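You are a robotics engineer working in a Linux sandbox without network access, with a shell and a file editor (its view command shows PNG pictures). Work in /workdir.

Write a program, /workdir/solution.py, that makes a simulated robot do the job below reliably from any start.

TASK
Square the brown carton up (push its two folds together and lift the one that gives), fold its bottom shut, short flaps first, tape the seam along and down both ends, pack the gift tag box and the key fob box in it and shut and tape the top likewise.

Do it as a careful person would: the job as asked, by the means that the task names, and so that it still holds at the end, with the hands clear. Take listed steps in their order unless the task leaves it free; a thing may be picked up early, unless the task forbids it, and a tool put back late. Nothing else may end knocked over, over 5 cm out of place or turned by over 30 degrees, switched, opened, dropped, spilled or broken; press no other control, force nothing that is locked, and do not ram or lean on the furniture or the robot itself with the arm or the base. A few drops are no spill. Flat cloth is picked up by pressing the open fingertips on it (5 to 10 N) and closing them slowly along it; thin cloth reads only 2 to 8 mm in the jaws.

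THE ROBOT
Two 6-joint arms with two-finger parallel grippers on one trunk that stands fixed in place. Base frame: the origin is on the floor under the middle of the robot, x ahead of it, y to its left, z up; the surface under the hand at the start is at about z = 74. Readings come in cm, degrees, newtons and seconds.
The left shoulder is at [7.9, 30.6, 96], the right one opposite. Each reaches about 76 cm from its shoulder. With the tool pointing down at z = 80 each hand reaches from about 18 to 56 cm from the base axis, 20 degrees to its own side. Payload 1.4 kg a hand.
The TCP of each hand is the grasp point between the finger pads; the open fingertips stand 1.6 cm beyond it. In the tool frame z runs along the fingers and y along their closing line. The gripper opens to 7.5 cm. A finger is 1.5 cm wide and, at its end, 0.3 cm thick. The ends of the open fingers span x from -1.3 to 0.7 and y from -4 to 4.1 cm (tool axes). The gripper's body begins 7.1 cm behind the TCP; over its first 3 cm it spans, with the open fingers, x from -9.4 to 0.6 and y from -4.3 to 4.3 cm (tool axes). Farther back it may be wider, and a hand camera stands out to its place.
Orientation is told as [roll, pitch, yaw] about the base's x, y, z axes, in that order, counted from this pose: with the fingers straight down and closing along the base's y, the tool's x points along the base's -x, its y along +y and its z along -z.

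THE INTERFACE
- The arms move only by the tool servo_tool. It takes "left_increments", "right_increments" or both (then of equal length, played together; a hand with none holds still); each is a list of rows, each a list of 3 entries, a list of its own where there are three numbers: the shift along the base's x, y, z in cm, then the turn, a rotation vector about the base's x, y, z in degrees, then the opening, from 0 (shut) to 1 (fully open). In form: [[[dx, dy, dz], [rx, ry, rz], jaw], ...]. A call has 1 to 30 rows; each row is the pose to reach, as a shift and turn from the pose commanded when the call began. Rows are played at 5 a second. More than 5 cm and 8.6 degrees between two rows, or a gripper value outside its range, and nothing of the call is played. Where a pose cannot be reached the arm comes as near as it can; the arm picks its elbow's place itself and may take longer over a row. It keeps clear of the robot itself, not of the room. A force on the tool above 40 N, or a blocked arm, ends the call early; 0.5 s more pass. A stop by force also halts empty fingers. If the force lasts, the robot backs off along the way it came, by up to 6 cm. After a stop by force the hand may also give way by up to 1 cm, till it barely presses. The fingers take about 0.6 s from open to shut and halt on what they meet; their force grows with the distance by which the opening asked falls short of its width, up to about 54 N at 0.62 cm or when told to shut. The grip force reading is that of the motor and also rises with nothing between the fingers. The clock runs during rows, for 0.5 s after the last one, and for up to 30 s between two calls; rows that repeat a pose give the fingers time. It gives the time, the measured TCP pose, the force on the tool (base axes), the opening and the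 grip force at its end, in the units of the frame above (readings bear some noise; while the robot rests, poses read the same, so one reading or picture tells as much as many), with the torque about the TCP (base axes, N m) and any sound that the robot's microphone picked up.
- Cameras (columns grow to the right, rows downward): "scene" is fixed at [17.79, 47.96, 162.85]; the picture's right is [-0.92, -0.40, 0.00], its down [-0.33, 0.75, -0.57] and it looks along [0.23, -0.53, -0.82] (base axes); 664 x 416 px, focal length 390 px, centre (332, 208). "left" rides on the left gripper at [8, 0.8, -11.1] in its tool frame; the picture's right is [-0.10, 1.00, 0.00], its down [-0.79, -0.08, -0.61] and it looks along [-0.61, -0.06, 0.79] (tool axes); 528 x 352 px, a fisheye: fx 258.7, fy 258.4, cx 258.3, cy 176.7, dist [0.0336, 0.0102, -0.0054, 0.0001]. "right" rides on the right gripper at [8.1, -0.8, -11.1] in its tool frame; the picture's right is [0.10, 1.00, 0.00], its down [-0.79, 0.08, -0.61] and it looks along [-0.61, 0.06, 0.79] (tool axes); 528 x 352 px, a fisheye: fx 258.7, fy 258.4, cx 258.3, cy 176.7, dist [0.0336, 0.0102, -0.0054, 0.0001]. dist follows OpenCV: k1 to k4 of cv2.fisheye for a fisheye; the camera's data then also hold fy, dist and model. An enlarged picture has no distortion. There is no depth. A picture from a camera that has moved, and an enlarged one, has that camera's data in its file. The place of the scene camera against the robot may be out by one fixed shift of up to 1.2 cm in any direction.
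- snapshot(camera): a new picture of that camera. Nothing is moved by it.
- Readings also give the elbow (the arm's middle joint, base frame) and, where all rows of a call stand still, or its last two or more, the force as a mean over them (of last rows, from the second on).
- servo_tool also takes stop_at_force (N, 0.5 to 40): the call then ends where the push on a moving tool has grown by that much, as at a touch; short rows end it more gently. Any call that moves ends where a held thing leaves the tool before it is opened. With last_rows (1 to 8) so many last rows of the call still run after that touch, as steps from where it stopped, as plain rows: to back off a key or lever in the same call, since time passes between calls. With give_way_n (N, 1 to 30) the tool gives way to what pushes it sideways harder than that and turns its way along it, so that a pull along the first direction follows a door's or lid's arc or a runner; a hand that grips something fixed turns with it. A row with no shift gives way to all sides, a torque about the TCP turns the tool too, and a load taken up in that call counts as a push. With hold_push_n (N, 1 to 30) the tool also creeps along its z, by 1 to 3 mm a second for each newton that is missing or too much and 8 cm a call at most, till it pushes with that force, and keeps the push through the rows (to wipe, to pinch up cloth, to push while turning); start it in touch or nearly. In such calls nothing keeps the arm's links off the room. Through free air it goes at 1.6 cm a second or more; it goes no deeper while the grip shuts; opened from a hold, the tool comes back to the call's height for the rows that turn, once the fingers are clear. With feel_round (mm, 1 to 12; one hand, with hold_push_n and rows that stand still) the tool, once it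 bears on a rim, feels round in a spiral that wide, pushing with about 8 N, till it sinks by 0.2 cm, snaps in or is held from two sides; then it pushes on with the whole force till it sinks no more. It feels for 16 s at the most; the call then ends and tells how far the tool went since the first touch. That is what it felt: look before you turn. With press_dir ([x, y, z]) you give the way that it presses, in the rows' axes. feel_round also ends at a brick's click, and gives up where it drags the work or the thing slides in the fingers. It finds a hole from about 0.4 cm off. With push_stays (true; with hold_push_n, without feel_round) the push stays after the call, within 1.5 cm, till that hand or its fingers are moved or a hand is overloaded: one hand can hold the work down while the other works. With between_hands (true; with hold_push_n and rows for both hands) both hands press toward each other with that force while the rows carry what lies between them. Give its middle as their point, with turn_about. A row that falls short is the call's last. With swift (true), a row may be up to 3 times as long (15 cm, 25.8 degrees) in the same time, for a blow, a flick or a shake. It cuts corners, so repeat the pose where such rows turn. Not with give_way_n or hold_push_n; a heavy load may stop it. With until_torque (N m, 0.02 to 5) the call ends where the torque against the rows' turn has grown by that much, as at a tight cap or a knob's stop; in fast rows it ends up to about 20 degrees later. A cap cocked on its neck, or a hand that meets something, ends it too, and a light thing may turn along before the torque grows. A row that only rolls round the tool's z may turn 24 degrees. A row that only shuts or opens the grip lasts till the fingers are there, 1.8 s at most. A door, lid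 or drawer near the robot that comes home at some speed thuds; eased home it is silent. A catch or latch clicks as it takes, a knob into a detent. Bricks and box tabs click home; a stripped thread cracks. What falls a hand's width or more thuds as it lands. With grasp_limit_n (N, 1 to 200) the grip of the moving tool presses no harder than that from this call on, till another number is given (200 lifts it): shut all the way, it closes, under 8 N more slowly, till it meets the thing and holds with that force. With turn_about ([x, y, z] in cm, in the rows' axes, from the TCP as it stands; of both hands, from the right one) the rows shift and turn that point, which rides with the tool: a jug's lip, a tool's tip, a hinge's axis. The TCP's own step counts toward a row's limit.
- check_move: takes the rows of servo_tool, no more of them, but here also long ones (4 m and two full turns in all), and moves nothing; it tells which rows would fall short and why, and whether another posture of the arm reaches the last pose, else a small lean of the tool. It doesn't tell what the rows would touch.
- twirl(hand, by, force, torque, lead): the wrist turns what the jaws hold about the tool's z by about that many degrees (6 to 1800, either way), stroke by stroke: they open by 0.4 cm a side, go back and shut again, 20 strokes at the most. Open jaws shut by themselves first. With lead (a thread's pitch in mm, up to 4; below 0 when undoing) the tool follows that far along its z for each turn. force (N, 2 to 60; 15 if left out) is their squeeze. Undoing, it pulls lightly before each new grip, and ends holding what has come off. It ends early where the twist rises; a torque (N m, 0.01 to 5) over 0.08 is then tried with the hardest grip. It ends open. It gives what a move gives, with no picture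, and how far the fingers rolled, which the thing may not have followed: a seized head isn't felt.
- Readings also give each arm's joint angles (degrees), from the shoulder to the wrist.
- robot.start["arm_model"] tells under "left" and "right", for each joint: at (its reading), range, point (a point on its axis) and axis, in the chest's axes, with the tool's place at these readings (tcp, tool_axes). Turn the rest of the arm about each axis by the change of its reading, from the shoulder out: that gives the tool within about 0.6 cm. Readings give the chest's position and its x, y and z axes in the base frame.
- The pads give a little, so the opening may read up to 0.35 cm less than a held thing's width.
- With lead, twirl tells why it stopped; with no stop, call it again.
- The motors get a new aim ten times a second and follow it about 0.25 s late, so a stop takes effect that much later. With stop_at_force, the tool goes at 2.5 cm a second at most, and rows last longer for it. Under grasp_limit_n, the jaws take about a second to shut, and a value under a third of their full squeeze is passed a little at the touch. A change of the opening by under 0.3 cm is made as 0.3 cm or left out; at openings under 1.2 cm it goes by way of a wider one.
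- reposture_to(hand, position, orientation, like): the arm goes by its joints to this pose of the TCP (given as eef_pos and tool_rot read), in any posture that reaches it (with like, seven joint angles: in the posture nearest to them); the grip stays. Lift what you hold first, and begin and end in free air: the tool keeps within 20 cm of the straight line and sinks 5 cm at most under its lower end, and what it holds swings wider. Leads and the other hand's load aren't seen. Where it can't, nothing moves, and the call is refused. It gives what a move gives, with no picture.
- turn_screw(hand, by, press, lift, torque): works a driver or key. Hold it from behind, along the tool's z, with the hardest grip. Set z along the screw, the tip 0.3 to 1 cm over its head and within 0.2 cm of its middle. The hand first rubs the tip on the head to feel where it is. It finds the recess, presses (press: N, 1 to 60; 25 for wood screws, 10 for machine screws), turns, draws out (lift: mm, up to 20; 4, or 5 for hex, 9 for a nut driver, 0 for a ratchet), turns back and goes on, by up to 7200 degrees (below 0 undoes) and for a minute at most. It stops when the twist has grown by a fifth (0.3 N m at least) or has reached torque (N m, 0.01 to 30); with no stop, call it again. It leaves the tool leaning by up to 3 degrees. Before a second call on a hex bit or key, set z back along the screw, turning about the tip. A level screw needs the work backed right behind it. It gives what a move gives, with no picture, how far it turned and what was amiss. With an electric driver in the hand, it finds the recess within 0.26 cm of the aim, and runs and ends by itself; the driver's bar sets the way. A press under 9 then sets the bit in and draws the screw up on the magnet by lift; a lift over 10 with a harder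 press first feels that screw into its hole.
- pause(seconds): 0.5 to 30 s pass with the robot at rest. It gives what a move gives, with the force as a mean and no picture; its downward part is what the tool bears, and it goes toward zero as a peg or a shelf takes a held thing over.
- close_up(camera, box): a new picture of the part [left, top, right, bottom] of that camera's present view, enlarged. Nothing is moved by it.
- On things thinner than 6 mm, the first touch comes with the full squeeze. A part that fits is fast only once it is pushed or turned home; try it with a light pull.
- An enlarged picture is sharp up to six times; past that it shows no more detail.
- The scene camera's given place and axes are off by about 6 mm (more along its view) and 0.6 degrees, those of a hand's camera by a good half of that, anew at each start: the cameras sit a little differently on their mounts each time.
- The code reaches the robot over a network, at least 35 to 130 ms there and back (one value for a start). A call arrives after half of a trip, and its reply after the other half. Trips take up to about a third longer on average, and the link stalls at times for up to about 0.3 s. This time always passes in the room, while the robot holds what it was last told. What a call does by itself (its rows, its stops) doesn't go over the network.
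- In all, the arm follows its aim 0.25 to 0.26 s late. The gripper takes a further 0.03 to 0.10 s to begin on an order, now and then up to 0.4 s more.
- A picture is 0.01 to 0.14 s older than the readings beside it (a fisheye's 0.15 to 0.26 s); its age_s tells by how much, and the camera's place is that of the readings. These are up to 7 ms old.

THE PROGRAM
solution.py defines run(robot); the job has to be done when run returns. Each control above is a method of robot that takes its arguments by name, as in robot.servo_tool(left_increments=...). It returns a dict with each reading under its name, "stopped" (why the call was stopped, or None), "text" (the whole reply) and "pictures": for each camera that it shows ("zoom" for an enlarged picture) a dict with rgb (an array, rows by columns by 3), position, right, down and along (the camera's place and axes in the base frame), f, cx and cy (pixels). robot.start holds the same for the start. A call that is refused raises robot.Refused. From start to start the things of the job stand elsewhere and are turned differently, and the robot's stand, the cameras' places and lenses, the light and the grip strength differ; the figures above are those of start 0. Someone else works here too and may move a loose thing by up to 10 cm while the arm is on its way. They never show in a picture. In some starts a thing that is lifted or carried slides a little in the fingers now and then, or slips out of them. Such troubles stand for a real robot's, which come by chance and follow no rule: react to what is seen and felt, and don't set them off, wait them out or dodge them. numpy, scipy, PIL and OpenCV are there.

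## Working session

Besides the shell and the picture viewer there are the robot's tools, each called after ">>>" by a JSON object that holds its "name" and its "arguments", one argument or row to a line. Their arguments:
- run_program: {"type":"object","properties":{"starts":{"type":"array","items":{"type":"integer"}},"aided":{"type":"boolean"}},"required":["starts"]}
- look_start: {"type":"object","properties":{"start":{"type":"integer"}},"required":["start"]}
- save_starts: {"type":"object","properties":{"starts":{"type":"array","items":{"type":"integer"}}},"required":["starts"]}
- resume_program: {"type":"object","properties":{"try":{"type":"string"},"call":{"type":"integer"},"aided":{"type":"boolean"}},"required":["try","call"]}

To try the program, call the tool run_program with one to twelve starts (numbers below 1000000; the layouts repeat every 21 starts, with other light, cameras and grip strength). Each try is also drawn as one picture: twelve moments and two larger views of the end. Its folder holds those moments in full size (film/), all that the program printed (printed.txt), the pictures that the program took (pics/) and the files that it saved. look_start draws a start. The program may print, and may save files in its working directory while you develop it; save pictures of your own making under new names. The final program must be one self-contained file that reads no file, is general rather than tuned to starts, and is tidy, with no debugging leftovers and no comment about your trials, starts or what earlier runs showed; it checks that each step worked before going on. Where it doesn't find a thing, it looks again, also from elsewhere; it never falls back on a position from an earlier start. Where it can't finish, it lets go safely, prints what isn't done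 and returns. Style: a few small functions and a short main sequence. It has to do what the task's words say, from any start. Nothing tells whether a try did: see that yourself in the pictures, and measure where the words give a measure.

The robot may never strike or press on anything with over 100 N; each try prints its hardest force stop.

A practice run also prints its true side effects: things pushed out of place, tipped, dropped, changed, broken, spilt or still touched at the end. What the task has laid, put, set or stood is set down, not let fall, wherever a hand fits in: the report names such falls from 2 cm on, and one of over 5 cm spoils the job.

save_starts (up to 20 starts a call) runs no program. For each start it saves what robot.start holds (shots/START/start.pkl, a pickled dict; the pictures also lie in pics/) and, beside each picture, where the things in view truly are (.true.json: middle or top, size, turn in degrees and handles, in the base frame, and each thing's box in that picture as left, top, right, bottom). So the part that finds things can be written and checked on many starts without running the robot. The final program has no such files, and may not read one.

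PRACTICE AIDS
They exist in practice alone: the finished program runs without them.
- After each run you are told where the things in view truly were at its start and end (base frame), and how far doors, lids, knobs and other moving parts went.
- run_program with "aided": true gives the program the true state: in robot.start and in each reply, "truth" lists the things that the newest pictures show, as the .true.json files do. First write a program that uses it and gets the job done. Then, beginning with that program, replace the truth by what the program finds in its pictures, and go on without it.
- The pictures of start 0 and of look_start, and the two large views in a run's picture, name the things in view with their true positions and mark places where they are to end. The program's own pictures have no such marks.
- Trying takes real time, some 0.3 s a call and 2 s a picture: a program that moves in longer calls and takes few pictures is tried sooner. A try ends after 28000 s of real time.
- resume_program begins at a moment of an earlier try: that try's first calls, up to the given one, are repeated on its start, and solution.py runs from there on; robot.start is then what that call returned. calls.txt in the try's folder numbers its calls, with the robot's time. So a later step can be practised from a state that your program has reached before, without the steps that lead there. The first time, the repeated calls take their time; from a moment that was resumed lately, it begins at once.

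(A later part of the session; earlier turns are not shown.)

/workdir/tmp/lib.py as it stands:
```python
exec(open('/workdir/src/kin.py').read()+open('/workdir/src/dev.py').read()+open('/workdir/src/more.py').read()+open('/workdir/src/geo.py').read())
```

```bash
cd /workdir; ls; wc -l prog/*.py; cat b.sh; cat dev/mock.py; cat dev/dry.py
```

```text
b.sh
dev
dry.py
exp
fit2.py
fit3.py
fitcam.py
last.sh
mk.sh
mont.py
pic.py
pics
pr.sh
prog
runs
shots
solution.py
src
start0
td.py
tmp
  274 prog/a_model.py
  211 prog/b_rig.py
  233 prog/c_see.py
  114 prog/d_handle.py
  381 prog/e_carton.py
   66 prog/f_main.py
 1279 total
#!/bin/bash
# b.sh [hook.py ...] : solution.py = prog/*.py + hooks
cd /workdir; cat prog/*.py > solution.py
for f in "$@"; do cat "$f" >> solution.py; done
python3 -m pyflakes solution.py 2>/dev/null; python3 -c "compile(open('solution.py').read(),'s','exec')"
"""Kinematic stand-in for the robot."""
import numpy as np, pickle, json, glob
def truth_of(s):
    T={}
    for f in glob.glob(f'/workdir/shots/{s}/pics/*.true.json'):
        for t in json.load(open(f))['things']: T[t['name']]=t
    return T
class Mock:
    class Refused(Exception): pass
    def __init__(s, G, start):
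        s.G=G; s.start=pickle.load(open(f'/workdir/shots/{start}/start.pkl','rb')); s.T=truth_of(start); s.start['truth']=list(s.T.values())
        s.cmd={h:(np.array(s.start[h+'_eef_pos']),G['Rotation'].from_euler('xyz',s.start[h+'_tool_rot'],degrees=True).as_matrix()@G['DOWN']) for h in ('left','right')}
        s.t=0; s.n=0; s.pics=0; s.gap={'left':7.5,'right':7.5}; s.watch=None
    def read(s):
        r={'stopped':None,'text':'','t':s.t}
        for h,(p,R) in s.cmd.items():
            r.update({h+'_eef_pos':p,h+'_tool_rot':s.G['Rotation'].from_matrix(R@s.G['DOWN'].T).as_euler('xyz',degrees=True),h+'_force':[0]*3,h+'_finger_gap':s.gap[h],h+'_grip_force':0})
        return r
    def servo_tool(s,**k):
        G=s.G; s.n+=1; hands=[h for h in s.cmd if h+'_increments' in k]; base=dict(s.cmd)
        n=len(k[hands[0]+'_increments']); assert 1<=n<=30
        for i in range(n):
            for h in hands:
                dp,w,j=k[h+'_increments'][i]; p,R=base[h][0]+dp,G['from_rotvec'](w)@base[h][1]
                assert np.linalg.norm(p-s.cmd[h][0])<=5 and np.linalg.norm(G['to_rotvec'](R@s.cmd[h][1].T))<=8.6 and 0<=j<=1,(h,i,p,s.cmd[h][0],G['to_rotvec'](R@s.cmd[h][1].T))
                s.cmd[h]=(p,R); s.gap[h]=7.5*j
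                q=G['inverse'](h,p,R)
                if G['margin'](q)<0: print('  LIMIT call',s.n,h,q.round())
            if s.watch: s.watch(s)
        s.t+=n*.2+.5+.1
        return s.read()
    def pause(s,seconds): s.n+=1; s.t+=seconds+.1; return s.read()
    def snapshot(s,camera):
        s.n+=1; s.pics+=1; return {'pictures':{camera:s.start['pictures'][camera]}}
"""Kinematic dry run: python3 dev/dry.py START [seed] [-v]"""
exec(open('/workdir/dev/lib.py').read())
GUNS={0:(44,-58,5),2:(45,-50,10),4:(40,-55,-10),5:(45,-52,0),8:(47,-63,0),9:(38,-50,20),10:(43.5,-49.3,2),11:(50,-60,-20),12:(43,-52,0),17:(36,-46,-15),18:(48,-48,24),19:(43,-56,-5),20:(46,-50,0)}
def dry(start,seed=0,verbose=False,jitter=1.0,upto=None):
    G=globals(); m=Mock(G,start); T=m.T; rng=np.random.default_rng(seed*100+start)
    if start==20: T=run_views('085_start20')[2]
    if 'brown carton' not in T: T={**T,'brown carton':{'centre':[46,-22,74],'yaw':-86}}
    truth={'brown carton':true_flat(T),'gift tag box':true_box(T,'gift tag box'),'key fob box':true_box(T,'key fob box'),'tape gun':true_gun(T) if 'blue tape gun' in T else vec(*GUNS[start])}
    S={'rig':None,'min':{}}
    def rough(thing,form,views,spans): yield truth.pop(thing.name)
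    def recog(thing,views,forms=(),spans=None):
        if thing.name in truth: thing.pose=truth.pop(thing.name)
        thing.pose=thing.pose+(rng.normal(0,1,3)*vec(.3,.3,1)*jitter if sys._getframe(1).f_code.co_name!='confirm' else 0); thing.form=forms[0] if forms else thing.form; return True
    def calib(rig,count):
        for arm in rig.arms:
            arm.other.travel(arm.other.home); arm.other.look(); n=len(list(islice(survey(arm,rig.carton),count)))
            if n<count: print('few views',n)
            if seed and not arm.errors.any(): arm.errors[:6]=np.r_[rng.normal(0,.6,3),rng.choice([-1,1])*rng.uniform(1,4.5),rng.normal(0,1),rng.normal(0,2.5)]
        return 1
    def look(arm): arm.rig.call('pause',seconds=.5); m.pics+=1
    def where():
        f=sys._getframe(); N=[]
        while f:
            if '/prog/' in f.f_code.co_filename and f.f_code.co_name not in ('call','play','move','both','roll','<genexpr>','run','grip'): N.append(f'{f.f_code.co_name}:{f.f_lineno}')
            f=f.f_back
        return N
    def gap(arm):
        if arm.jaw>0: return arm.jaw*7.5
        f=sys._getframe(1)
        return f.f_locals['thing'].width if f.f_code.co_name=='take' else arm.held.width if arm.held else .26
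    def tip(arm):
        p,R,_,_=forward(arm.base(),arm.order+arm.give+arm.errors[:6]); return p,R
    def watch(mm):
        rig=S['rig']; N=where(); key=N[0] if not N[0].startswith('travel') else 'travel<'+N[1].split(':')[0]; key=N[-1].split(':')[0][:9]+' '+key
        C={}; r=S['min'].setdefault(key,[99,99,99,99,''])
        for arm in rig.arms:
            q=inverse(arm.shoulder,*mm.cmd[arm.name]); h=arm.held; arm.held=None; b=arm.errors; arm.errors=b*0
            c,rad=arm.spheres(q[None],arm.jaw); arm.held=h; arm.errors=b; C[arm]=(c[0],rad)
            if margin(q)<r[0]: r[0]=margin(q); r[4]=arm.name[0]+str(np.minimum(q-LIMITS[:,0],LIMITS[:,1]-q).argmin()+1)
            r[2]=min(r[2],min((s.distance(c[0])-rad)[rad==0].min() for s in ROOM[1:3])); r[3]=min(r[3],length(c[0]-arm.shoulder)[rad==0].min())
        (a,ra),(b,rb)=C.values(); r[1]=min(r[1],(cdist(a,b)-ra[:,None]-rb).min())
    m.watch=watch
    G.update(rough_poses=rough,recognise=recog,calibrate=calib); Arm.look=look; Arm.gap=gap; Arm.pose=tip
    rig=S['rig']=Rig(m)
    class H(list):
        def count(s,x): return 17
    rig.heard=H(); t0=time.time(); times=[]
    def lg(rig):
        import traceback; e=sys.exc_info()[1]; print('   at',[f'{f.name}:{f.lineno}' for f in traceback.extract_tb(e.__traceback__)][1:]); raise SystemExit
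    G['let_go']=lg
    try:
        for name,step in (STEPS+[('tidy',tidy_up)])[:upto]:
            with careful(rig): step(rig)
            times.append(round(m.t))
    except SystemExit: print('  FAILED start',start,'seed',seed,[t.pose for t in rig.things],rig.left.errors[:6],rig.right.errors[:6])
    print(start,seed,'times',times,'calls',m.n,'pics',m.pics,'cpu',round(time.time()-t0))
    for k,r in S['min'].items():
        if verbose or r[0]<1.5 or r[1]<3.8 or r[2]<.8 or r[3]<5: print(f'    {k:40s} margin {r[0]:5.1f} {r[4]} apart {r[1]:5.1f} stand {r[2]:5.1f} shoulder {r[3]:5.1f}')
    return rig
if __name__=='__main__':
    a=[x for x in sys.argv[1:] if x[0]!='-']
    for s in eval(a[0]):
        for seed in eval(a[1]) if len(a)>1 else [0]: dry(s,seed,'-v' in sys.argv,upto=int(a[2]) if len(a)>2 else None)
```

```bash
cd /workdir; cat prog/a_model.py prog/b_rig.py
```

```text
"""Squares up a flat carton, shuts and tapes its bottom, packs two boxes in it, shuts and tapes its top.

Lengths are in cm, angles in degrees and forces in N, in the robot's base frame. Things are found by
fitting their outlines to the pictures of the two hand cameras. The joints are soft, so a push is
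made by commanding the joint deflection that goes with it, and it is felt the same way.
"""
from collections import namedtuple
from contextlib import contextmanager, suppress
from functools import cached_property
from itertools import islice, product

import cv2
import numpy as np
from scipy.ndimage import binary_fill_holes, map_coordinates
from scipy.optimize import least_squares
from scipy.spatial.distance import cdist
from scipy.spatial.transform import Rotation

X, Y, Z = np.eye(3)
NONE = np.zeros(3)
DOWN = np.diag([-1.0, 1.0, -1.0])
TABLE = 74.0


class Failed(Exception):
    """A step didn't work out."""


def check(condition, trouble):
    if not condition:
        raise Failed(trouble)


# ---------------------------------------------------------------- geometry

def vec(*values):
    return np.array(values, float)


def length(v):
    return np.linalg.norm(v, axis=-1)


def unit(v):
    return v / max(length(v), 1e-9)


def sin(degrees):
    return np.sin(np.radians(degrees))


def cos(degrees):
    return np.cos(np.radians(degrees))


def bearing(v):
    return np.degrees(np.arctan2(v[1], v[0]))


def wrap(angle, near=0.0, period=360):
    return near + (angle - near + period / 2) % period - period / 2


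def rot(axis, degrees):
    """Rotation about a unit axis; an array of angles gives a stack of matrices."""
    a = np.asarray(degrees, float)[..., None, None]
    K = np.array([[0, -axis[2], axis[1]], [axis[2], 0, -axis[0]], [-axis[1], axis[0], 0]])
    return np.eye(3) + sin(a) * K + (1 - cos(a)) * (K @ K)


def to_rotvec(R):
    return Rotation.from_matrix(R).as_rotvec(degrees=True)


def from_rotvec(v):
    return Rotation.from_rotvec(v, degrees=True).as_matrix()


def aim(azimuth, tilt, roll=0.0):
    """Tool axes: tilted from straight down toward an azimuth, then rolled about the fingers."""
    return rot(Z, azimuth) @ rot(Y, -tilt) @ DOWN @ rot(Z, roll)


class Frame:
    """A level frame at a pose (x, y, azimuth) and a height over the table; U is at the azimuth, V left of it."""

    def __init__(self, pose, height=0.0):
        self.origin, self.azimuth, self.axes = vec(*pose[:2], TABLE + height), pose[2], rot(Z, pose[2])
        self.U, self.V = self.axes.T[:2]

    def __call__(self, u, v, z):
        return self.origin + self.axes @ vec(u, v, z)

    def of(self, point):
        return (point - self.origin) @ self.axes


def between(start, end):
    """Poses along the straight way from one to the other."""
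    return np.linspace(start, end, int(length((vec(*end) - start) / vec(3, 3, 10))) + 2)


def near(pose, goal, distance, angle):
    return length(pose[:2] - goal[:2]) < distance and abs(wrap(pose[2] - goal[2], period=180)) < angle


class Solid(namedtuple("Solid", "centre axes half round", defaults=[False])):
    """A cuboid, or a disc about its third axis."""
    CUBE = np.array(list(product((-1, 1), repeat=3)))
    DISC = np.array([(cos(a), sin(a), z) for a in range(0, 360, 20) for z in (-1, 1)])

    def moved(self, R, shift):
        return self._replace(centre=R @ self.centre + shift, axes=R @ self.axes)

    def corners(self):
        return self.centre + ((self.DISC if self.round else self.CUBE) * self.half) @ self.axes.T

    def surface(self):
        grid = np.array(list(product(*(np.linspace(-1, 1, int(half / 2) + 2) for half in self.half))))
        return self.corners() if self.round else self.centre + (grid * self.half) @ self.axes.T

    def distance(self, points):
        local = np.abs((points - self.centre) @ self.axes)
        if self.round:
            local[..., :2] = np.hypot(local[..., :1], local[..., 1:2]) * vec(1, 0)
        out = local - self.half
        return length(np.maximum(out, 0)) + np.minimum(out.max(-1), 0)


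def block(low, high):
    return Solid((vec(*low) + high) / 2, np.eye(3), (vec(*high) - low) / 2)


# ---------------------------------------------------------------- the arms' build

LIMITS = np.array([[-148, 148], [-88, 118], [34, 175], [-88, 88], [-88, 88], [-118, 118]])
STIFFNESS = np.radians(vec(80, 80, 80, 10, 10, 10)) * 100  # N cm per degree
FRICTION = vec(50, 60, 50, 8, 8, 6)  # N cm
UPPER_ARM, FOREARM, WRIST, HAND = vec(0, 0, 26.4), vec(24.5, 0, 6), vec(7.4, 0, 0), vec(4.4, 0, 16.63)
TIP = vec(-0.3, 0, 1.6)
OPENING = 7.5


def forward(base, q):
    """Tool position and axes, and the points and axes of the six joints, for one or many postures."""
    q = np.moveaxis(q, -1, 0)
    swivel = rot(Z, q[0])
    upper, fore, wrist = (swivel @ rot(Y, a) for a in (q[1], q[1] + q[2] - 90, q[1] + q[2] + q[3] - 90))
    R = wrist @ rot(Z, -q[4]) @ rot(X, q[5]) @ rot(Y, 90)
    chain = base + np.cumsum([swivel @ NONE, swivel @ X * 2, upper @ UPPER_ARM, fore @ FOREARM, wrist @ WRIST,
                              R @ NONE], axis=0)
    axes = [swivel @ Z, upper @ Y, upper @ Y, upper @ Y, -wrist @ Z, R @ Z]
    return chain[5] + R @ HAND, R, chain, np.array(axes)


def inverse(base, p, R):
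    """Joint angles for a tool pose; beyond the arm's length the elbow comes out stretched, past its limit."""
    wrist = p - R @ HAND - base
    swivel = bearing(wrist)
    R, wrist = rot(Z, -swivel) @ R, rot(Z, -swivel) @ wrist
    sideways = -np.degrees(np.arcsin(np.clip(R[1, 2], -1, 1)))
    pitch = np.degrees(np.arctan2(-R[2, 2], R[0, 2]))
    roll = bearing(((rot(Y, pitch) @ rot(Z, -sideways)).T @ R[:, 1])[1:])
    x, _, z = wrist - rot(Y, pitch) @ WRIST - 2 * X
    a, b, d = length(UPPER_ARM), length(FOREARM), np.hypot(x, z)
    at_shoulder, at_elbow = np.degrees(np.arccos(np.clip([(a * a + d * d - b * b) / (2 * a * d),
                                                          (a * a + b * b - d * d) / (2 * a * b)], -1, 1)))
    lift, elbow = bearing((z, x)) - at_shoulder, 180 - at_elbow + bearing(FOREARM[::2])
    return vec(swivel, lift, elbow, wrap(pitch - lift - elbow + 90), sideways, roll)


def margin(q):
    return np.minimum(q - LIMITS[:, 0], LIMITS[:, 1] - q).min()


def levers(base, q, point):
    """Joint torques per newton at a point that moves with the hand."""
    _, _, chain, axes = forward(base, q)
    return np.cross(axes, point - chain)


def hand_parts(jaw):
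    """Surface points of the two fingers, the body, the motor and the camera, in the tool frame."""
    profile = [(1.6, -0.7, .25), (0.4, -1.7, .4), (-0.8, -2.8, .6), (-2, -3.8, 1), (-3.4, -5, 1.6),
               (-4.7, -7, 2.2), (-5.6, -9.5, 2.6)]
    finger = np.array([(x, jaw * OPENING / 2 + y, z) for z, back, thick in profile
                       for x in np.linspace(back, .65, int(1.8 - back / 2.5) + 1) for y in (0, thick)])
    body = [(x, y, z) for x in np.linspace(-9.5, .6, 5) for y in (-4.3, 0, 4.3) for z in (-7, -9.4)]
    motor = [(-4.4 + 3.5 * cos(a), 3.5 * sin(a), z) for a in range(0, 360, 60) for z in (-12, -16, -20)]
    camera = list(product((6.9, 10.1), (-1.9, 1.9), (-10.9, -14.1))) + [(x, 0, -12) for x in (1, 3, 5)]
    return [finger, finger * vec(1, -1, 1), np.array(body), np.array(motor), np.array(camera)]


# ---------------------------------------------------------------- the things

CARD = 0.35
HALF_LENGTH, HALF_WIDTH, HALF_HEIGHT, FLAP = 11.0, 7.5, 5.05, 7.6
STANCES = {"standing": np.eye(3), "lying": np.column_stack([X, Z, -Y]), "on end": rot(Y, -90)}
ROLLER = vec(23.55, -3.35, 2.9)  # from the table under the middle of the tape gun's handle
ROOM = [block((-50, -200, 0), (200, 200, TABLE)), block((-15, -43, 0), (15, 43, 89)),
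        block((-9, -3.5, 0), (-2, 3.5, 170)), block((69, -90, 0), (200, 60, 78)),
        block((74, -60, 0), (200, 20, 104))]

Shape = namedtuple("Shape", "solids")


class Form(namedtuple("Form", "stance shear far near short below", defaults=[0, 0, 0, 0])):
    """The carton's shape: its corner angle, and how far its two long flaps, its short flaps and the flaps
    of its other end are folded in. Its length lies at its azimuth."""

    @cached_property
    def solids(self):
        slant = vec(cos(self.shear), sin(self.shear), 0)
        walls = [(-slant * HALF_WIDTH, X, HALF_LENGTH, HALF_HEIGHT, self.far),
                 (slant * HALF_WIDTH, -X, HALF_LENGTH, HALF_HEIGHT, self.near),
                 (X * HALF_LENGTH, slant, HALF_WIDTH, HALF_HEIGHT - CARD, self.short),
                 (-X * HALF_LENGTH, -slant, HALF_WIDTH, HALF_HEIGHT - CARD, self.short)]
        cards = []
        for middle, along, width, height, above in walls:
            inward = vec(-along[1], along[0], 0)
            middle = middle - inward * CARD / 2
            cards.append(Solid(middle, np.column_stack([along, Z, inward]), vec(width, height, CARD / 2)))
            for up, fold in ((Z, above), (-Z, self.below)):
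                out, face = up * cos(fold) + inward * sin(fold), inward * cos(fold) - up * sin(fold)
                cards.append(Solid(middle + up * height + out * FLAP / 2, np.column_stack([along, out, face]),
                                   vec(width - .3, FLAP / 2, CARD / 2)))
        cards = [card.moved(STANCES[self.stance], 0) for card in cards]
        lowest = min(card.centre[2] - np.abs(card.axes[2]) @ card.half for card in cards)
        cards = [card.moved(np.eye(3), -Z * lowest) for card in cards]
        if self == FLAT:  # only its upper layer shows, and the tips of the long flaps under it
            return cards[3:6] + cards[9:] + [card._replace(half=card.half - 2 * X) for card in cards[1:3]]
        return cards


FLAT = Form("lying", 2)


class Thing:
    """Something on the table: its colour, its shape and where it is believed to be."""
    coloured = slice(None)

    def __init__(self, name, colour, form, pose):
        self.name, self.colour, self.form, self.pose = name, colour, form, vec(*pose)

    def solids(self, pose=None, form=None):
        frame = Frame(self.pose if pose is None else pose)
        return [solid.moved(frame.axes, frame.origin) for solid in (form or self.form).solids]

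    def middle(self):
        return np.mean([solid.centre for solid in self.solids()[self.coloured]], axis=0)


class Box(Thing):
    """A small box, with its length at its azimuth. Grasps are tool poses in its own frame."""
    weight, squeeze, period = 2.4, 28, 180

    def __init__(self, name, colour, size, pose):
        self.width, self.height, self.balance = size[1], size[2], Z * size[2] / 2
        self.jaw = (self.width + 1.8) / OPENING
        self.grasps = [(self.balance + Z * 1.5 - rot(Z, way) @ X * sin(tilt) * 2, aim(way, tilt))
                       for tilt in (30, 15, 45, 0, 60, -15, -30, -45) for way in (0, 180)]
        super().__init__(name, colour, Shape([Solid(self.balance, np.eye(3), vec(*size) / 2 - .1)]), pose)


class Gun(Thing):
    """The tape gun as it lies, with its handle at its azimuth: handle, hub, roll, roller and side plate."""
    weight, squeeze, period, width, jaw, balance, coloured = 4.3, 200, 360, 2.2, .7, vec(11, 1.2, 2.9), slice(2)
    grasps = [(vec(3, 0, 2.4), aim(0, tilt)) for tilt in (30, 20, 40, 10, 50)]

    def __init__(self, name, colour, pose):
        solids = [block((-6, -1, 1.2), (7, 1, 4.6)), Solid(vec(13.05, 2.5, 5.2), np.eye(3), vec(3.8, 3.8, .3), True),
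                  Solid(vec(13.05, 2.5, 2.9), np.eye(3), vec(5.45, 5.45, 2.4), True),
                  Solid(ROLLER, np.eye(3), vec(1.2, 1.2, 2.9), True), block((7, -4, 0), (23.5, 1, .5))]
        super().__init__(name, colour, Shape(solids), pose)


# ---------------------------------------------------------------- moving

# A true tool pose; loads are the (point, force) pairs that act on the hand there.
Goal = namedtuple("Goal", "p R jaw loads", defaults=[None, ()])


def fingertip(tip, R, jaw=0.0, push=NONE):
    return Goal(tip - R @ TIP, R, jaw, [(tip, -push)])


class Arm:
    """One arm: its calibration, what it was last told and what it holds."""

    def __init__(self, rig, name, side):
        self.rig, self.name, self.side = rig, name, side
        self.shoulder = vec(6, 30 * side, 96)
        self.home = Goal(vec(25, 22 * side, 111), aim(-45 * side, 40), 1.0)
        self.errors = np.zeros(15)  # joint zeros, tool shift, camera shift, camera turn
        self.order, self.give = self.read(), np.zeros(6)  # the commanded angles, and how far loads bend them
        self.jaw, self.held, self.grasp = 1.0, None, None
        middle = vec(35, 25 * side, 90)
        self.drift = np.radians(levers(self.shoulder, inverse(self.shoulder, middle, DOWN), middle))
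        camera, (p, R, _, _) = rig.reading["pictures"][name], forward(self.shoulder, self.order)
        self.mount = R.T @ (camera["position"] - p), R.T @ camera_axes(camera)

    @property
    def other(self):
        return self.rig.arms[self.side > 0]

    def base(self, errors=None):
        """The true shoulder: whatever the joint zeros, the readings are nearly right in the middle of the range."""
        errors = self.errors if errors is None else errors
        return self.shoulder + errors[6:9] - errors[:6] @ self.drift

    def read(self):
        R = Rotation.from_euler("xyz", self.rig.reading[self.name + "_tool_rot"], degrees=True).as_matrix() @ DOWN
        return inverse(self.shoulder, vec(*self.rig.reading[self.name + "_eef_pos"]), R)

    def joints(self):
        return self.read() + self.errors[:6]

    def pose(self):
        return forward(self.base(), self.joints())[:2]

    def tip(self):
        p, R = self.pose()
        return p + R @ TIP

    def gap(self):
        return self.rig.reading[self.name + "_finger_gap"]

    def push(self, point, loads=()):
        """The force that the hand puts out at a point, beyond bearing the known loads."""
        base, q = self.base(), self.joints()
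        torque = (self.order - self.read()) * STIFFNESS + sum(levers(base, q, at) @ force for at, force in loads)
        return np.linalg.lstsq(levers(base, q, point) / FRICTION[:, None], torque / FRICTION, rcond=None)[0]

    def solve(self, goal):
        """The command for a goal, and how far the goal's loads bend the joints."""
        q = inverse(self.base(), goal.p, goal.R)
        give = sum((levers(self.base(), q, at) @ force for at, force in goal.loads), np.zeros(6)) / STIFFNESS
        return q - give - self.errors[:6], give

    def slack(self, goals):
        return min(margin(self.solve(goal)[0]) for goal in goals)

    def move(self, *goals, **pace):
        self.rig.move({self: goals}, **pace)

    def grip(self, jaw, force=200):
        self.rig.play({self: [(self.order, jaw)]}, 1, 1, rest=4, grasp_limit_n=force)

    def spheres(self, postures, jaw):
        """Centres and radii of spheres over the hand, what it holds and the links, for many postures."""
        p, R, chain, _ = forward(self.base(), postures)
        load = [(solid.surface() - self.grasp[0]) @ self.grasp[1] for solid in self.held.form.solids] if self.held else []
        points = np.vstack(hand_parts(jaw) + load)
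        links = [chain[i] + (chain[i + 1] - chain[i]) * t for i, n in ((1, 3), (2, 6), (3, 2))
                 for t in np.linspace(0, 1, n + 1)[1:]]
        centres = np.concatenate([p[:, None] + points @ R.transpose(0, 2, 1), np.stack(links, 1)], 1)
        return centres, np.r_[np.zeros(len(points)), np.full(len(links), 3.5)]

    def clearance(self, postures, jaw, skip=None):
        """For each posture, the least distance to the room, the things, the other arm and the shoulder."""
        centres, radii = self.spheres(postures, jaw)
        things = [thing for thing in self.rig.things if thing not in (skip, self.held, self.other.held)]
        gaps = np.min([s.distance(centres) for s in ROOM + [s for thing in things for s in thing.solids()]], axis=0)
        points, sizes = self.other.spheres(self.other.joints()[None], self.other.jaw)
        apart = (cdist(centres.reshape(-1, 3), points[0]) - sizes).min(1).reshape(gaps.shape) - 2.5
        own = np.where(radii, np.inf, length(centres - self.shoulder) - 5.5)
        return (np.min([gaps, apart, own], axis=0) - radii).min(1)

    def room(self, goals, jaw, skip=None):
        return self.clearance(np.array([inverse(self.base(), goal.p, goal.R) for goal in goals]), jaw, skip)

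    def route(self, corners, jaw):
        """Postures along a route in joint space, and by how much it keeps clear of everything."""
        legs = [np.linspace(a, b, int(np.abs(b - a).max() / 3) + 2)[1:] for a, b in zip(corners, corners[1:])]
        postures = np.vstack([corners[0], *legs])
        gaps = self.clearance(postures, jaw)
        gone = np.r_[0, np.cumsum(length(np.diff(forward(NONE, postures)[0], axis=0)))]
        need = np.minimum(2.5, np.minimum(gaps[0] + gone / 6, gaps[-1] + (gone[-1] - gone) / 6) - .4)
        return postures, (gaps - need).min()

    def detours(self, start, end):
        """Routes to try: straight, over the top, by way of home, then through random postures."""
        def raised(q, height):
            p, R, _, _ = forward(NONE, q)
            return np.clip(inverse(NONE, p + Z * height, R), LIMITS[:, 0] + 8, LIMITS[:, 1] - 8)
        yield [start, end]
        for height in (5, 10, 16):
            yield [start, raised((start + end) / 2, height), end]
            yield [start, raised(start, height), raised(end, height), end]
        yield [start, raised(start, 5), inverse(self.shoulder, *self.home[:2]), raised(end, 5), end]
        chance = np.random.default_rng(0)
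        for spread in np.linspace(6, 30, 150):
            yield [start, *(raised(q + chance.normal(0, spread, 6), 6) for q in (start, end)), end]

    def travel(self, goal):
        """Goes to a goal through free air, round whatever is in the way."""
        (order, give), zeros = self.solve(goal), self.errors[:6]
        check(margin(order) >= 0, f"the {self.name} arm can't reach {goal.p.round()}")
        jaw, best = self.jaw if goal.jaw is None else goal.jaw, (None, -np.inf)
        for corners in self.detours(self.order + self.give + zeros, order + give + zeros):
            best = max(best, self.route(corners, max(jaw, self.jaw)), key=lambda route: route[1])
            if best[1] >= 0:
                break
        check(best[1] > -1, f"the {self.name} arm has no free way to {goal.p.round()}")
        postures = best[0] - np.linspace(self.give, give, len(best[0])) - zeros
        self.give = give
        self.rig.play({self: [(q, jaw) for q in spaced(postures)]}, step=4.8, turn=8.4)

    def look(self):
        self.rig.call("pause", seconds=.5)
        return View(self, self.rig.robot.snapshot(camera=self.name)["pictures"][self.name])


class Rig:
    """The two arms and what is known of the things around them."""

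    def __init__(self, robot):
        self.robot, self.reading, self.heard = robot, robot.start, []
        self.carton = Thing("brown carton", "brown", FLAT, (48, -22, -85))
        self.tags = Box("gift tag box", "green", (12.5, 5.2, 7.5), (50, 10, 0))
        self.fobs = Box("key fob box", "red", (11, 5, 6), (50, 10, 0))
        self.gun = Gun("tape gun", "blue", (43, -53, 0))
        self.things = [self.carton, self.tags, self.fobs, self.gun]
        self.arms = self.left, self.right = Arm(self, "left", 1), Arm(self, "right", -1)

    def call(self, control, arms=(), **options):
        try:
            self.reading = getattr(self.robot, control)(**options)
        except self.robot.Refused as refusal:
            self.reading = {**self.reading, "text": "", "stopped": str(refusal)}
        lines = self.reading["text"].splitlines()
        self.heard += [sound for line in lines if line.startswith("heard:") for sound in line[6:].strip().split(", ")]
        trouble = self.reading["stopped"] or next((line for line in lines if "out of reach" in line), None)
        for arm in arms if trouble else ():
            arm.order, arm.give = arm.read(), np.zeros(6)
        check(not trouble, trouble)

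    def play(self, orders, step, turn, rest=0, **options):
        """Leads the arms together through lists of (joint command, jaw), on straight lines."""
        rows = {arm: [] for arm in orders}
        start = last = {arm: forward(arm.shoulder, arm.order)[:2] for arm in orders}
        for stage in zip(*orders.values()):
            ends = {arm: forward(arm.shoulder, q)[:2] for arm, (q, _) in zip(orders, stage)}
            legs = {arm: (p - last[arm][0], to_rotvec(R @ last[arm][1].T)) for arm, (p, R) in ends.items()}
            count = int(max(max(length(d) / step, length(w) / turn) for d, w in legs.values())) + 1
            for arm, (_, jaw) in zip(orders, stage):
                arm.jaw = arm.jaw if jaw is None else jaw
                (p, R), (d, w) = last[arm], legs[arm]
                rows[arm] += [(p + d * t, from_rotvec(w * t) @ R, float(arm.jaw)) for t in np.arange(1, count + 1) / count]
            last = ends
        rows = {arm: way + way[-1:] * rest for arm, way in rows.items()}
        while any(rows.values()):
            count = min(min(30, within_half_turn(start[arm][1], way)) for arm, way in rows.items())
            for arm, way in rows.items():
                (p0, R0), rows[arm], start[arm] = start[arm], way[count:], way[count - 1][:2]
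                options[arm.name + "_increments"] = [[(p - p0).tolist(), to_rotvec(R @ R0.T).tolist(), jaw]
                                                     for p, R, jaw in way[:count]]
                arm.order = inverse(arm.shoulder, *start[arm])
            self.call("servo_tool", orders, **options)

    def move(self, ways, step=1.0, turn=6.0, rest=0):
        """Moves one arm, or both together, through lists of goals."""
        for arm, goals in ways.items():
            check(arm.slack(goals) >= 0, f"the {arm.name} arm can't reach all of the way to {goals[-1].p.round()}")
        for arm, goals in ways.items():
            arm.give = arm.solve(goals[-1])[1]
        self.play({arm: [(arm.solve(goal)[0], goal.jaw) for goal in goals] for arm, goals in ways.items()},
                  step, turn, rest)

    def both(self, goal, *stages, **pace):
        """Moves both arms through goal(arm, *stage) for each stage."""
        self.move({arm: [goal(arm, *stage) for stage in stages] for arm in self.arms}, **pace)


def within_half_turn(R0, rows):
    return next((i for i, row in enumerate(rows) if np.trace(row[1] @ R0.T) < -.9), len(rows))


def spaced(postures):
    """The same route with one posture for each row that the servo plays."""
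    p, R, _, _ = forward(NONE, postures)
    turns = length(to_rotvec(R[1:] @ R[:-1].transpose(0, 2, 1)))
    rows = np.r_[0, np.cumsum(np.maximum(length(np.diff(p, axis=0)) / 3.5, turns / 7.5) + 1e-6)]
    marks = np.linspace(0, rows[-1], int(rows[-1]) + 2)[1:]
    return np.column_stack([np.interp(marks, rows, q) for q in postures.T])
```

```bash
cd /workdir; cat prog/c_see.py prog/d_handle.py
```

```text
# ---------------------------------------------------------------- seeing

LENS, PICTURE = np.array([[260, 0, 400], [0, 260, 260], [0, 0, 1.0]]), (800, 360)
CAMERA, SIGHT = vec(8, 0, -11.1), vec(-sin(16), 0, cos(16))  # in the tool frame; the sight line clears the fingers

Colour = namedtuple("Colour", "hue span depth tint")
COLOURS = {"brown": Colour(31, 10, .25, X - Z), "green": Colour(145, 35, .22, Y - X),
           "red": Colour(1, 14, .45, X - Y), "blue": Colour(215, 12, .38, Z - X)}
ERROR_SIZES = np.repeat([.7, 2.5, .3, .25, .4], 3)
Edges = namedtuple("Edges", "view weights pixels normals sought")
Fit = namedtuple("Fit", "count share pose form")


def camera_axes(picture):
    return from_rotvec(to_rotvec(np.column_stack([picture[axis] for axis in ("right", "down", "along")])))


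def sample(image, pixels, order=1):
    return map_coordinates(image, [pixels[..., 1], pixels[..., 0]], order=order)


def cover(outlines):
    mask = np.zeros(PICTURE[::-1], np.uint8)
    for pixels in outlines:
        cv2.fillConvexPoly(mask, cv2.convexHull(np.int32(pixels * 8)), 1, shift=3)
    return mask


def white_balanced(rgb, free):
    plain, cast = np.log(rgb[(free > 0) & (rgb.max(2) < 250) & (rgb.min(2) > 50)][::9]), np.zeros(3)
    for spread in (.5, .25, .15):
        grey = plain[np.ptp(plain - cast, axis=1) < spread]
        cast = grey.mean(0) if len(grey) > 200 else cast
    return np.float32(rgb * np.exp(cast.mean() - cast))


class View:
    """A hand camera's picture with the lens's bending taken out and the robot's own parts blanked."""

    def __init__(self, arm, picture):
        self.arm, self.q = arm, arm.read()
        lens = np.array([[picture["f"], 0, picture["cx"] - .5], [0, picture["fy"], picture["cy"] - .5], [0, 0, 1]])
        maps = cv2.fisheye.initUndistortRectifyMap(lens, vec(*picture["dist"]), np.eye(3), LENS, PICTURE, cv2.CV_32F)
        rgb = cv2.remap(cv2.GaussianBlur(np.float32(picture["rgb"]), (0, 0), .6), *maps, cv2.INTER_LINEAR)
        (p, R), (centres, radii) = arm.pose(), arm.other.spheres(arm.other.joints()[None], arm.other.jaw)
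        parts = [p + part @ R.T for part in hand_parts(arm.gap() / OPENING)[:2]]
        parts += [centre + Solid.CUBE * (radius + 1.5) for centre, radius in zip(centres[0], radii)]
        blank = cover(self.project(part) for part in parts if self.local(part)[:, 2].min() > 1) | (rgb.max(2) < 4)
        self.free = 1 - cv2.dilate(blank, np.ones((11, 11)))
        self.rgb = white_balanced(rgb, self.free)
        hue, depth, _ = cv2.split(cv2.cvtColor(self.rgb, cv2.COLOR_RGB2HSV))
        self.tint, self.evidence = {}, {}  # evidence: 1 for the colour or a label within it, -1 for not, 0 if blank
        for name, colour in COLOURS.items():
            mask = (np.abs(wrap(hue - colour.hue)) < colour.span) & (depth > colour.depth)
            self.evidence[name] = np.int8(2 * (mask if name == "brown" else binary_fill_holes(mask)) - 1) * (self.free > 0)
            self.tint[name] = self.rgb @ np.float32(colour.tint)

    def local(self, points, errors=None):
        errors = self.arm.errors if errors is None else errors
        (p, R, _, _), (place, axes) = forward(self.arm.base(errors), self.q + errors[:6]), self.arm.mount
        return (points - p - R @ (place + errors[9:12])) @ (R @ from_rotvec(errors[12:]) @ axes)

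    def project(self, points, errors=None):
        seen = self.local(points, errors) @ LENS.T
        return seen[..., :2] / np.maximum(seen[..., 2:], 1)


def shown(thing, pose=None, form=None):
    return thing.solids(pose, form)[thing.coloured]


def corners_of(solids):
    return np.vstack([solid.corners() for solid in solids])


def outline(view, solids):
    """Points along the silhouette, as weights of the corners, with their pixels and outward normals."""
    corners = corners_of(solids)
    pixels, picks, local = view.project(corners), np.eye(len(corners)), view.local(corners)
    hulls, weights, normals, first = [], [], [], 0
    for solid in solids:
        own = first + np.arange(len(solid.corners()))
        first += len(own)
        if solid.half[2] < CARD:  # a card's cut edges are dark: only its nearer face shows its colour
            own = min(own[::2], own[1::2], key=lambda face: length(local[face].mean(0)))
        hulls.append(own[cv2.convexHull(np.float32(pixels[own]), returnPoints=False)[:, 0]])
        for a, b in zip(hulls[-1], np.roll(hulls[-1], -1)):
            count = min(int(length(pixels[b] - pixels[a]) / 5 + .5), 30)
            shares = (np.arange(count)[:, None] + .5) / max(count, 1)
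            weights.append(picks[a] * (1 - shares) + picks[b] * shares)
            normals.append(np.tile(unit(pixels[b] - pixels[a])[::-1] * vec(1, -1), (count, 1)))
    weights, normals = np.vstack(weights), np.vstack(normals)
    body, pixels = cover(pixels[hull] for hull in hulls), view.project(weights @ corners)
    outside = np.max([sample(body, pixels + normals * reach, 0) for reach in (3, 7)], axis=0)
    seen = sample(view.free, pixels, 0) * sample(body, pixels - 3 * normals, 0) > outside
    return weights[seen], pixels[seen], normals[seen]


def match(view, colour, solids, window):
    """Where the picture has the colour's edge, within a window across the silhouette."""
    weights, pixels, normals = outline(view, solids)
    steps = np.arange(-window - 3, window + 3.1, .5)

    def across(image, shift, order=1):
        return sample(image, pixels[:, None] + normals[:, None] * (steps + shift)[:, None], order)
    tint = view.tint[colour]
    drop = across(tint, -1.5) - across(tint, 1.5)
    likely = drop * (across(tint, 3) < .6 * across(tint, -3)) * (across(view.evidence[colour], -3, 0) > 0)
    likely *= across(view.free, 3, 0) * (np.abs(steps) <= window)
    peak = likely.max(1, keepdims=True)
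    crest = np.maximum(drop - .6 * peak, 1e-9) * (np.abs(steps - steps[likely.argmax(1), None]) < 3)
    pixels, found = pixels + normals * (crest @ steps / crest.sum(1))[:, None], peak[:, 0] > 4
    return Edges(view, weights[found], pixels[found], normals[found], len(pixels))


def misfit(edges, corners, errors=None):
    return ((edges.view.project(edges.weights @ corners, errors) - edges.pixels) * edges.normals).sum(1)


def overlap(thing, views, pose=None, form=None):
    """How many pixels within the thing's silhouette have its colour, less those that haven't."""
    solids = shown(thing, pose, form)
    return sum((view.evidence[thing.colour] * cover(view.project(s.corners()) for s in solids)).sum() for view in views)


def rough_poses(thing, form, views, spans):
    """The likeliest poses on a grid about the believed one: those where most of the thing has its colour."""
    solids = shown(thing, NONE, form)
    inner = np.vstack([s.centre + (s.corners() - s.centre) * share for s in solids for share in (.8, .4)])
    inner = inner[np.random.default_rng(0).permutation(len(inner))[:64]]
    grid = [np.arange(-(span // step), span // step + 1) * step for span, step in zip(spans, (1.2, 1.2, 7))]
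    offsets = np.array(list(product(*grid)))
    poses = thing.pose + offsets
    points = inner @ rot(Z, -poses[:, 2]) + (poses * vec(1, 1, 0))[:, None]
    score = sum(sample(view.evidence[thing.colour], view.project(points), 0).sum(1) for view in views)
    score = score - length(offsets / spans)
    for _ in range(4):
        best = poses[score.argmax()]
        yield best
        score[length((poses - best) / vec(4, 4, 25)) < 1] = -np.inf


def refine(thing, form, views, start):
    """Fits the pose to the edges in the pictures."""
    def residuals(pose):
        corners = corners_of(shown(thing, pose, form))
        return np.concatenate([misfit(e, corners) for e in edges] + [(pose - start) / sizes])
    pose, sizes = start, vec(3, 3, 10)
    for window in (16, 8, 4, 3):
        edges = [match(view, thing.colour, shown(thing, pose, form), window) for view in views]
        pose = least_squares(residuals, pose, loss="cauchy", f_scale=window / 4, x_scale=sizes, max_nfev=6).x
    count = (np.abs(residuals(pose)[:-3]) < 2.5).sum()
    return Fit(count, count / max(sum(e.sought for e in edges), 1), pose, form)


def best_fit(thing, form, views, spans):
    fits = []
    for pose in rough_poses(thing, form, views, spans):
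        fits.append(refine(thing, form, views, pose))
        if fits[-1].share > .7:
            break
    return max(fits, key=lambda fit: fit.count * fit.share)


def recognise(thing, views, forms=(), spans=(11, 11, 35)):
    """Updates the thing's pose, and which of the forms it has, and tells whether the pictures show it."""
    fits = [best_fit(thing, form, views, spans) for form in forms or [thing.form]]
    fit = max(fits, key=lambda fit: overlap(thing, views, fit.pose, fit.form))
    found = fit.count >= 15 and fit.share >= .5
    if found:
        thing.pose, thing.form = fit.pose, fit.form
    return found


def viewpoints(arm, thing):
    """Free postures from which the hand's camera has the thing above the fingers."""
    target, goals = thing.middle(), []
    distances = (38, 46) if target[2] > TABLE + 6 else (27, 35, 45)
    for azimuth, steep, distance, roll in product(range(-120, 121, 15), (10, 25, 40, 55), distances, (-30, 0, 30)):
        R = aim(azimuth, steep - 16, roll)
        goals.append(Goal(target - R @ (SIGHT * distance + CAMERA), R, 1.0))
    options = [(inverse(arm.base(), goal.p, goal.R), goal) for goal in goals]
    options = [(q, goal) for q, goal in options if margin(q) > 8 and q[2] > 55]
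    free = arm.clearance(np.array([q for q, _ in options]), 1.0) > 4.5 if options else []
    return [option for option, ok in zip(options, free) if ok]


def survey(arm, thing):
    """Pictures of the thing: from the nearest place, then from postures that differ as much as they can."""
    taken = []
    while options := viewpoints(arm, thing):
        q, goal = (max(options, key=lambda option: length(option[0] - taken).min()) if taken else
                   min(options, key=lambda option: length(option[0] - arm.joints())))
        taken.append(q)
        arm.travel(goal)
        yield arm.look()


def find(thing, arms, forms=(), spans=(11, 11, 35)):
    """Looks for the thing about its believed place, then more widely and from elsewhere."""
    surveys, views = [survey(arm, thing) for arm in arms], []
    for wider in (1, 1.4, 1.8):
        views = views[-len(arms):] + [view for pictures in surveys for view in islice(pictures, 1)]
        if views and recognise(thing, views, forms, vec(*spans) * wider):
            return views
    raise Failed(f"the {thing.name} isn't to be seen")


def confirm(thing, arms):
    """Looks from where the hands are, just before they touch the thing: it may have been moved."""
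    pose, views = thing.pose, [arm.look() for arm in arms]
    check(recognise(thing, views) and near(thing.pose, pose, 1.8, 8), f"the {thing.name} has been moved")


def calibrate(rig, count):
    """Fits the errors of both arms and their cameras, and the flat carton's pose, to many pictures of it."""
    def residuals(x):
        corners, errors = corners_of(shown(carton, x[:3])), dict(zip(rig.arms, x[3:].reshape(2, -1)))
        return np.concatenate([misfit(e, corners, errors[e.view.arm]) * .4 for e in edges] + [x[3:] / sizes[3:]])
    carton, views, sizes = rig.carton, [], np.r_[1, 1, 2, ERROR_SIZES, ERROR_SIZES]
    for arm in rig.arms:
        arm.other.travel(arm.other.home)
        views += [arm.other.look(), *islice(survey(arm, carton), count)]
    poses = [next(rough_poses(carton, FLAT, [view], (11, 11, 21))) for view in views]
    for window in (20, 16, 8, 4, 3):
        edges = [match(view, carton.colour, shown(carton, pose), window) for view, pose in zip(views, poses)]
        x = least_squares(residuals, np.r_[carton.pose, rig.left.errors, rig.right.errors], loss="soft_l1",
                          f_scale=window / 10, x_scale=sizes, max_nfev=8).x
        carton.pose, (rig.left.errors, rig.right.errors) = x[:3], x[3:].reshape(2, -1)
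        poses = [carton.pose] * len(views)
    return (np.abs(residuals(x)[:-30]) < .6).sum() / max(sum(e.sought for e in edges), 1)


# ---------------------------------------------------------------- handling things

def tries(what, done, count=4):
    """Counts attempts until the thing is done."""
    for attempt in range(count):
        if done():
            return
        yield attempt
    check(done(), f"it didn't work to {what}")


@contextmanager
def careful(rig):
    """Whatever goes wrong within, the hands end free, so that they can look and try again."""
    try:
        yield
    except Failed as trouble:
        print("Trouble:", trouble)
        let_go(rig)


def let_go(rig):
    """Takes the force off, lays back what is still held and draws the hands away."""
    for arm in rig.arms[::-1]:
        if arm.held and abs(arm.gap() - arm.held.width) > .8:
            arm.held = None
        with suppress(Failed):
            if arm.held:
                arm.travel(holding(arm.held, arm.grasp, Frame(arm.held.pose, 3)))
                put_down(arm, arm.held.pose)
            else:
                back_off(arm)


def back_off(arm, distance=5):
    p, R = arm.pose()
    jaw = max(arm.jaw, min(1, (arm.gap() + 1.5) / OPENING))
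    ways = [[Goal(p, R, jaw), Goal(p + way * distance, R, jaw)] for way in (-R @ Z, unit(Z - R @ Z), Z, NONE)]
    arm.move(*max(ways, key=lambda goals: min(arm.slack(goals), 1) + min(arm.room(goals, jaw)[1], 1)), step=1.5)


def grasping(grasp, frame, jaw=None):
    return Goal(frame(*grasp[0]), frame.axes @ grasp[1], jaw)


def holding(thing, grasp, frame, *loads):
    return grasping(grasp, frame)._replace(loads=[(frame(*thing.balance), -Z * thing.weight), *loads])


def take(arm, thing, grasp):
    arm.travel(grasping(grasp, Frame(thing.pose, 8), 1.0))
    confirm(thing, [arm])
    arm.move(*(grasping(grasp, Frame(thing.pose, lift), thing.jaw) for lift in (7, 0)))
    arm.grip(0, thing.squeeze)
    check(abs(arm.gap() - thing.width) < .6, f"the {thing.name} isn't in the fingers")
    arm.held, arm.grasp = thing, grasp


def put_down(arm, pose):
    thing, grasp = arm.held, arm.grasp
    arm.move(holding(thing, grasp, Frame(pose, .5)), holding(thing, grasp, Frame(pose)), grasping(grasp, Frame(pose)),
             step=.6)
    arm.held, thing.pose = None, vec(*pose)
    arm.grip(thing.jaw)
    arm.move(grasping(grasp, Frame(pose, 8)), step=2)


def carry(arm, end):
    """Carries the held thing just over the table, round other things, or else over them."""
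    start = arm.held.pose
    vias = sorted(product(range(38, 62, 4), range(-58, 33, 5), (start[2], end[2])),
                  key=lambda via: length(via[:2] - start[:2]) + length(via[:2] - end[:2]))
    for lift, *corners in [(1.8, start, end), *((1.8, start, via, end) for via in vias[:50]), (10, start, end)]:
        goals = [holding(arm.held, arm.grasp, Frame(pose, lift))
                 for leg in zip(corners, corners[1:]) for pose in between(*leg)]
        room = arm.room(goals, arm.held.width / OPENING)
        if room.min() > min(room[0], room[-1], 1.2) - .3 and arm.slack(goals) > 0:
            return arm.move(*goals, step=1.5)
    raise Failed(f"there is no way for the {arm.held.name}")


def plan_shift(rig, thing, arms, places):
    """The first free place that an arm can take the thing to, with that arm and its best grasp."""
    def ease(option):
        arm, grasp, end = option
        goals = [grasping(grasp, Frame(pose, lift)) for pose in (thing.pose, end) for lift in (0, 4, 8)]
        slack = arm.slack(goals) / 15
        return slack if slack < .1 else min(slack, arm.room(goals, thing.jaw, thing).min() / .7, 1)
    others = [solid for other in rig.things if other is not thing for solid in other.solids()]
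    for place in places:
        points = np.vstack([solid.surface() for solid in thing.solids(place)])
        ends = [vec(*place) + Z * turn for turn in range(-720, 721, thing.period)
                if abs(place[2] + turn - thing.pose[2]) <= 180]
        if min(solid.distance(points).min() for solid in others) > .8:
            best = max(product(arms, thing.grasps, ends), key=ease)
            if ease(best) > .2:
                return best
    raise Failed(f"no hand can move the {thing.name}")


def relocate(rig, thing, arms, places, stopovers=(), tolerance=2.0):
    """Moves a box or the gun to one of the places, if need be by way of a stopover."""
    for _ in tries(f"move the {thing.name}", lambda: any(near(thing.pose, p, tolerance, 10) for p in places), 5):
        arm, grasp, end = plan_shift(rig, thing, arms, [*places, *stopovers])
        with careful(rig):
            arm.other.travel(arm.other.home)
            take(arm, thing, grasp)
            carry(arm, end)
            put_down(arm, end)
            if recognise(thing, [arm.look()]):
                continue
        find(thing, [arm], spans=(16, 16, 60))
```

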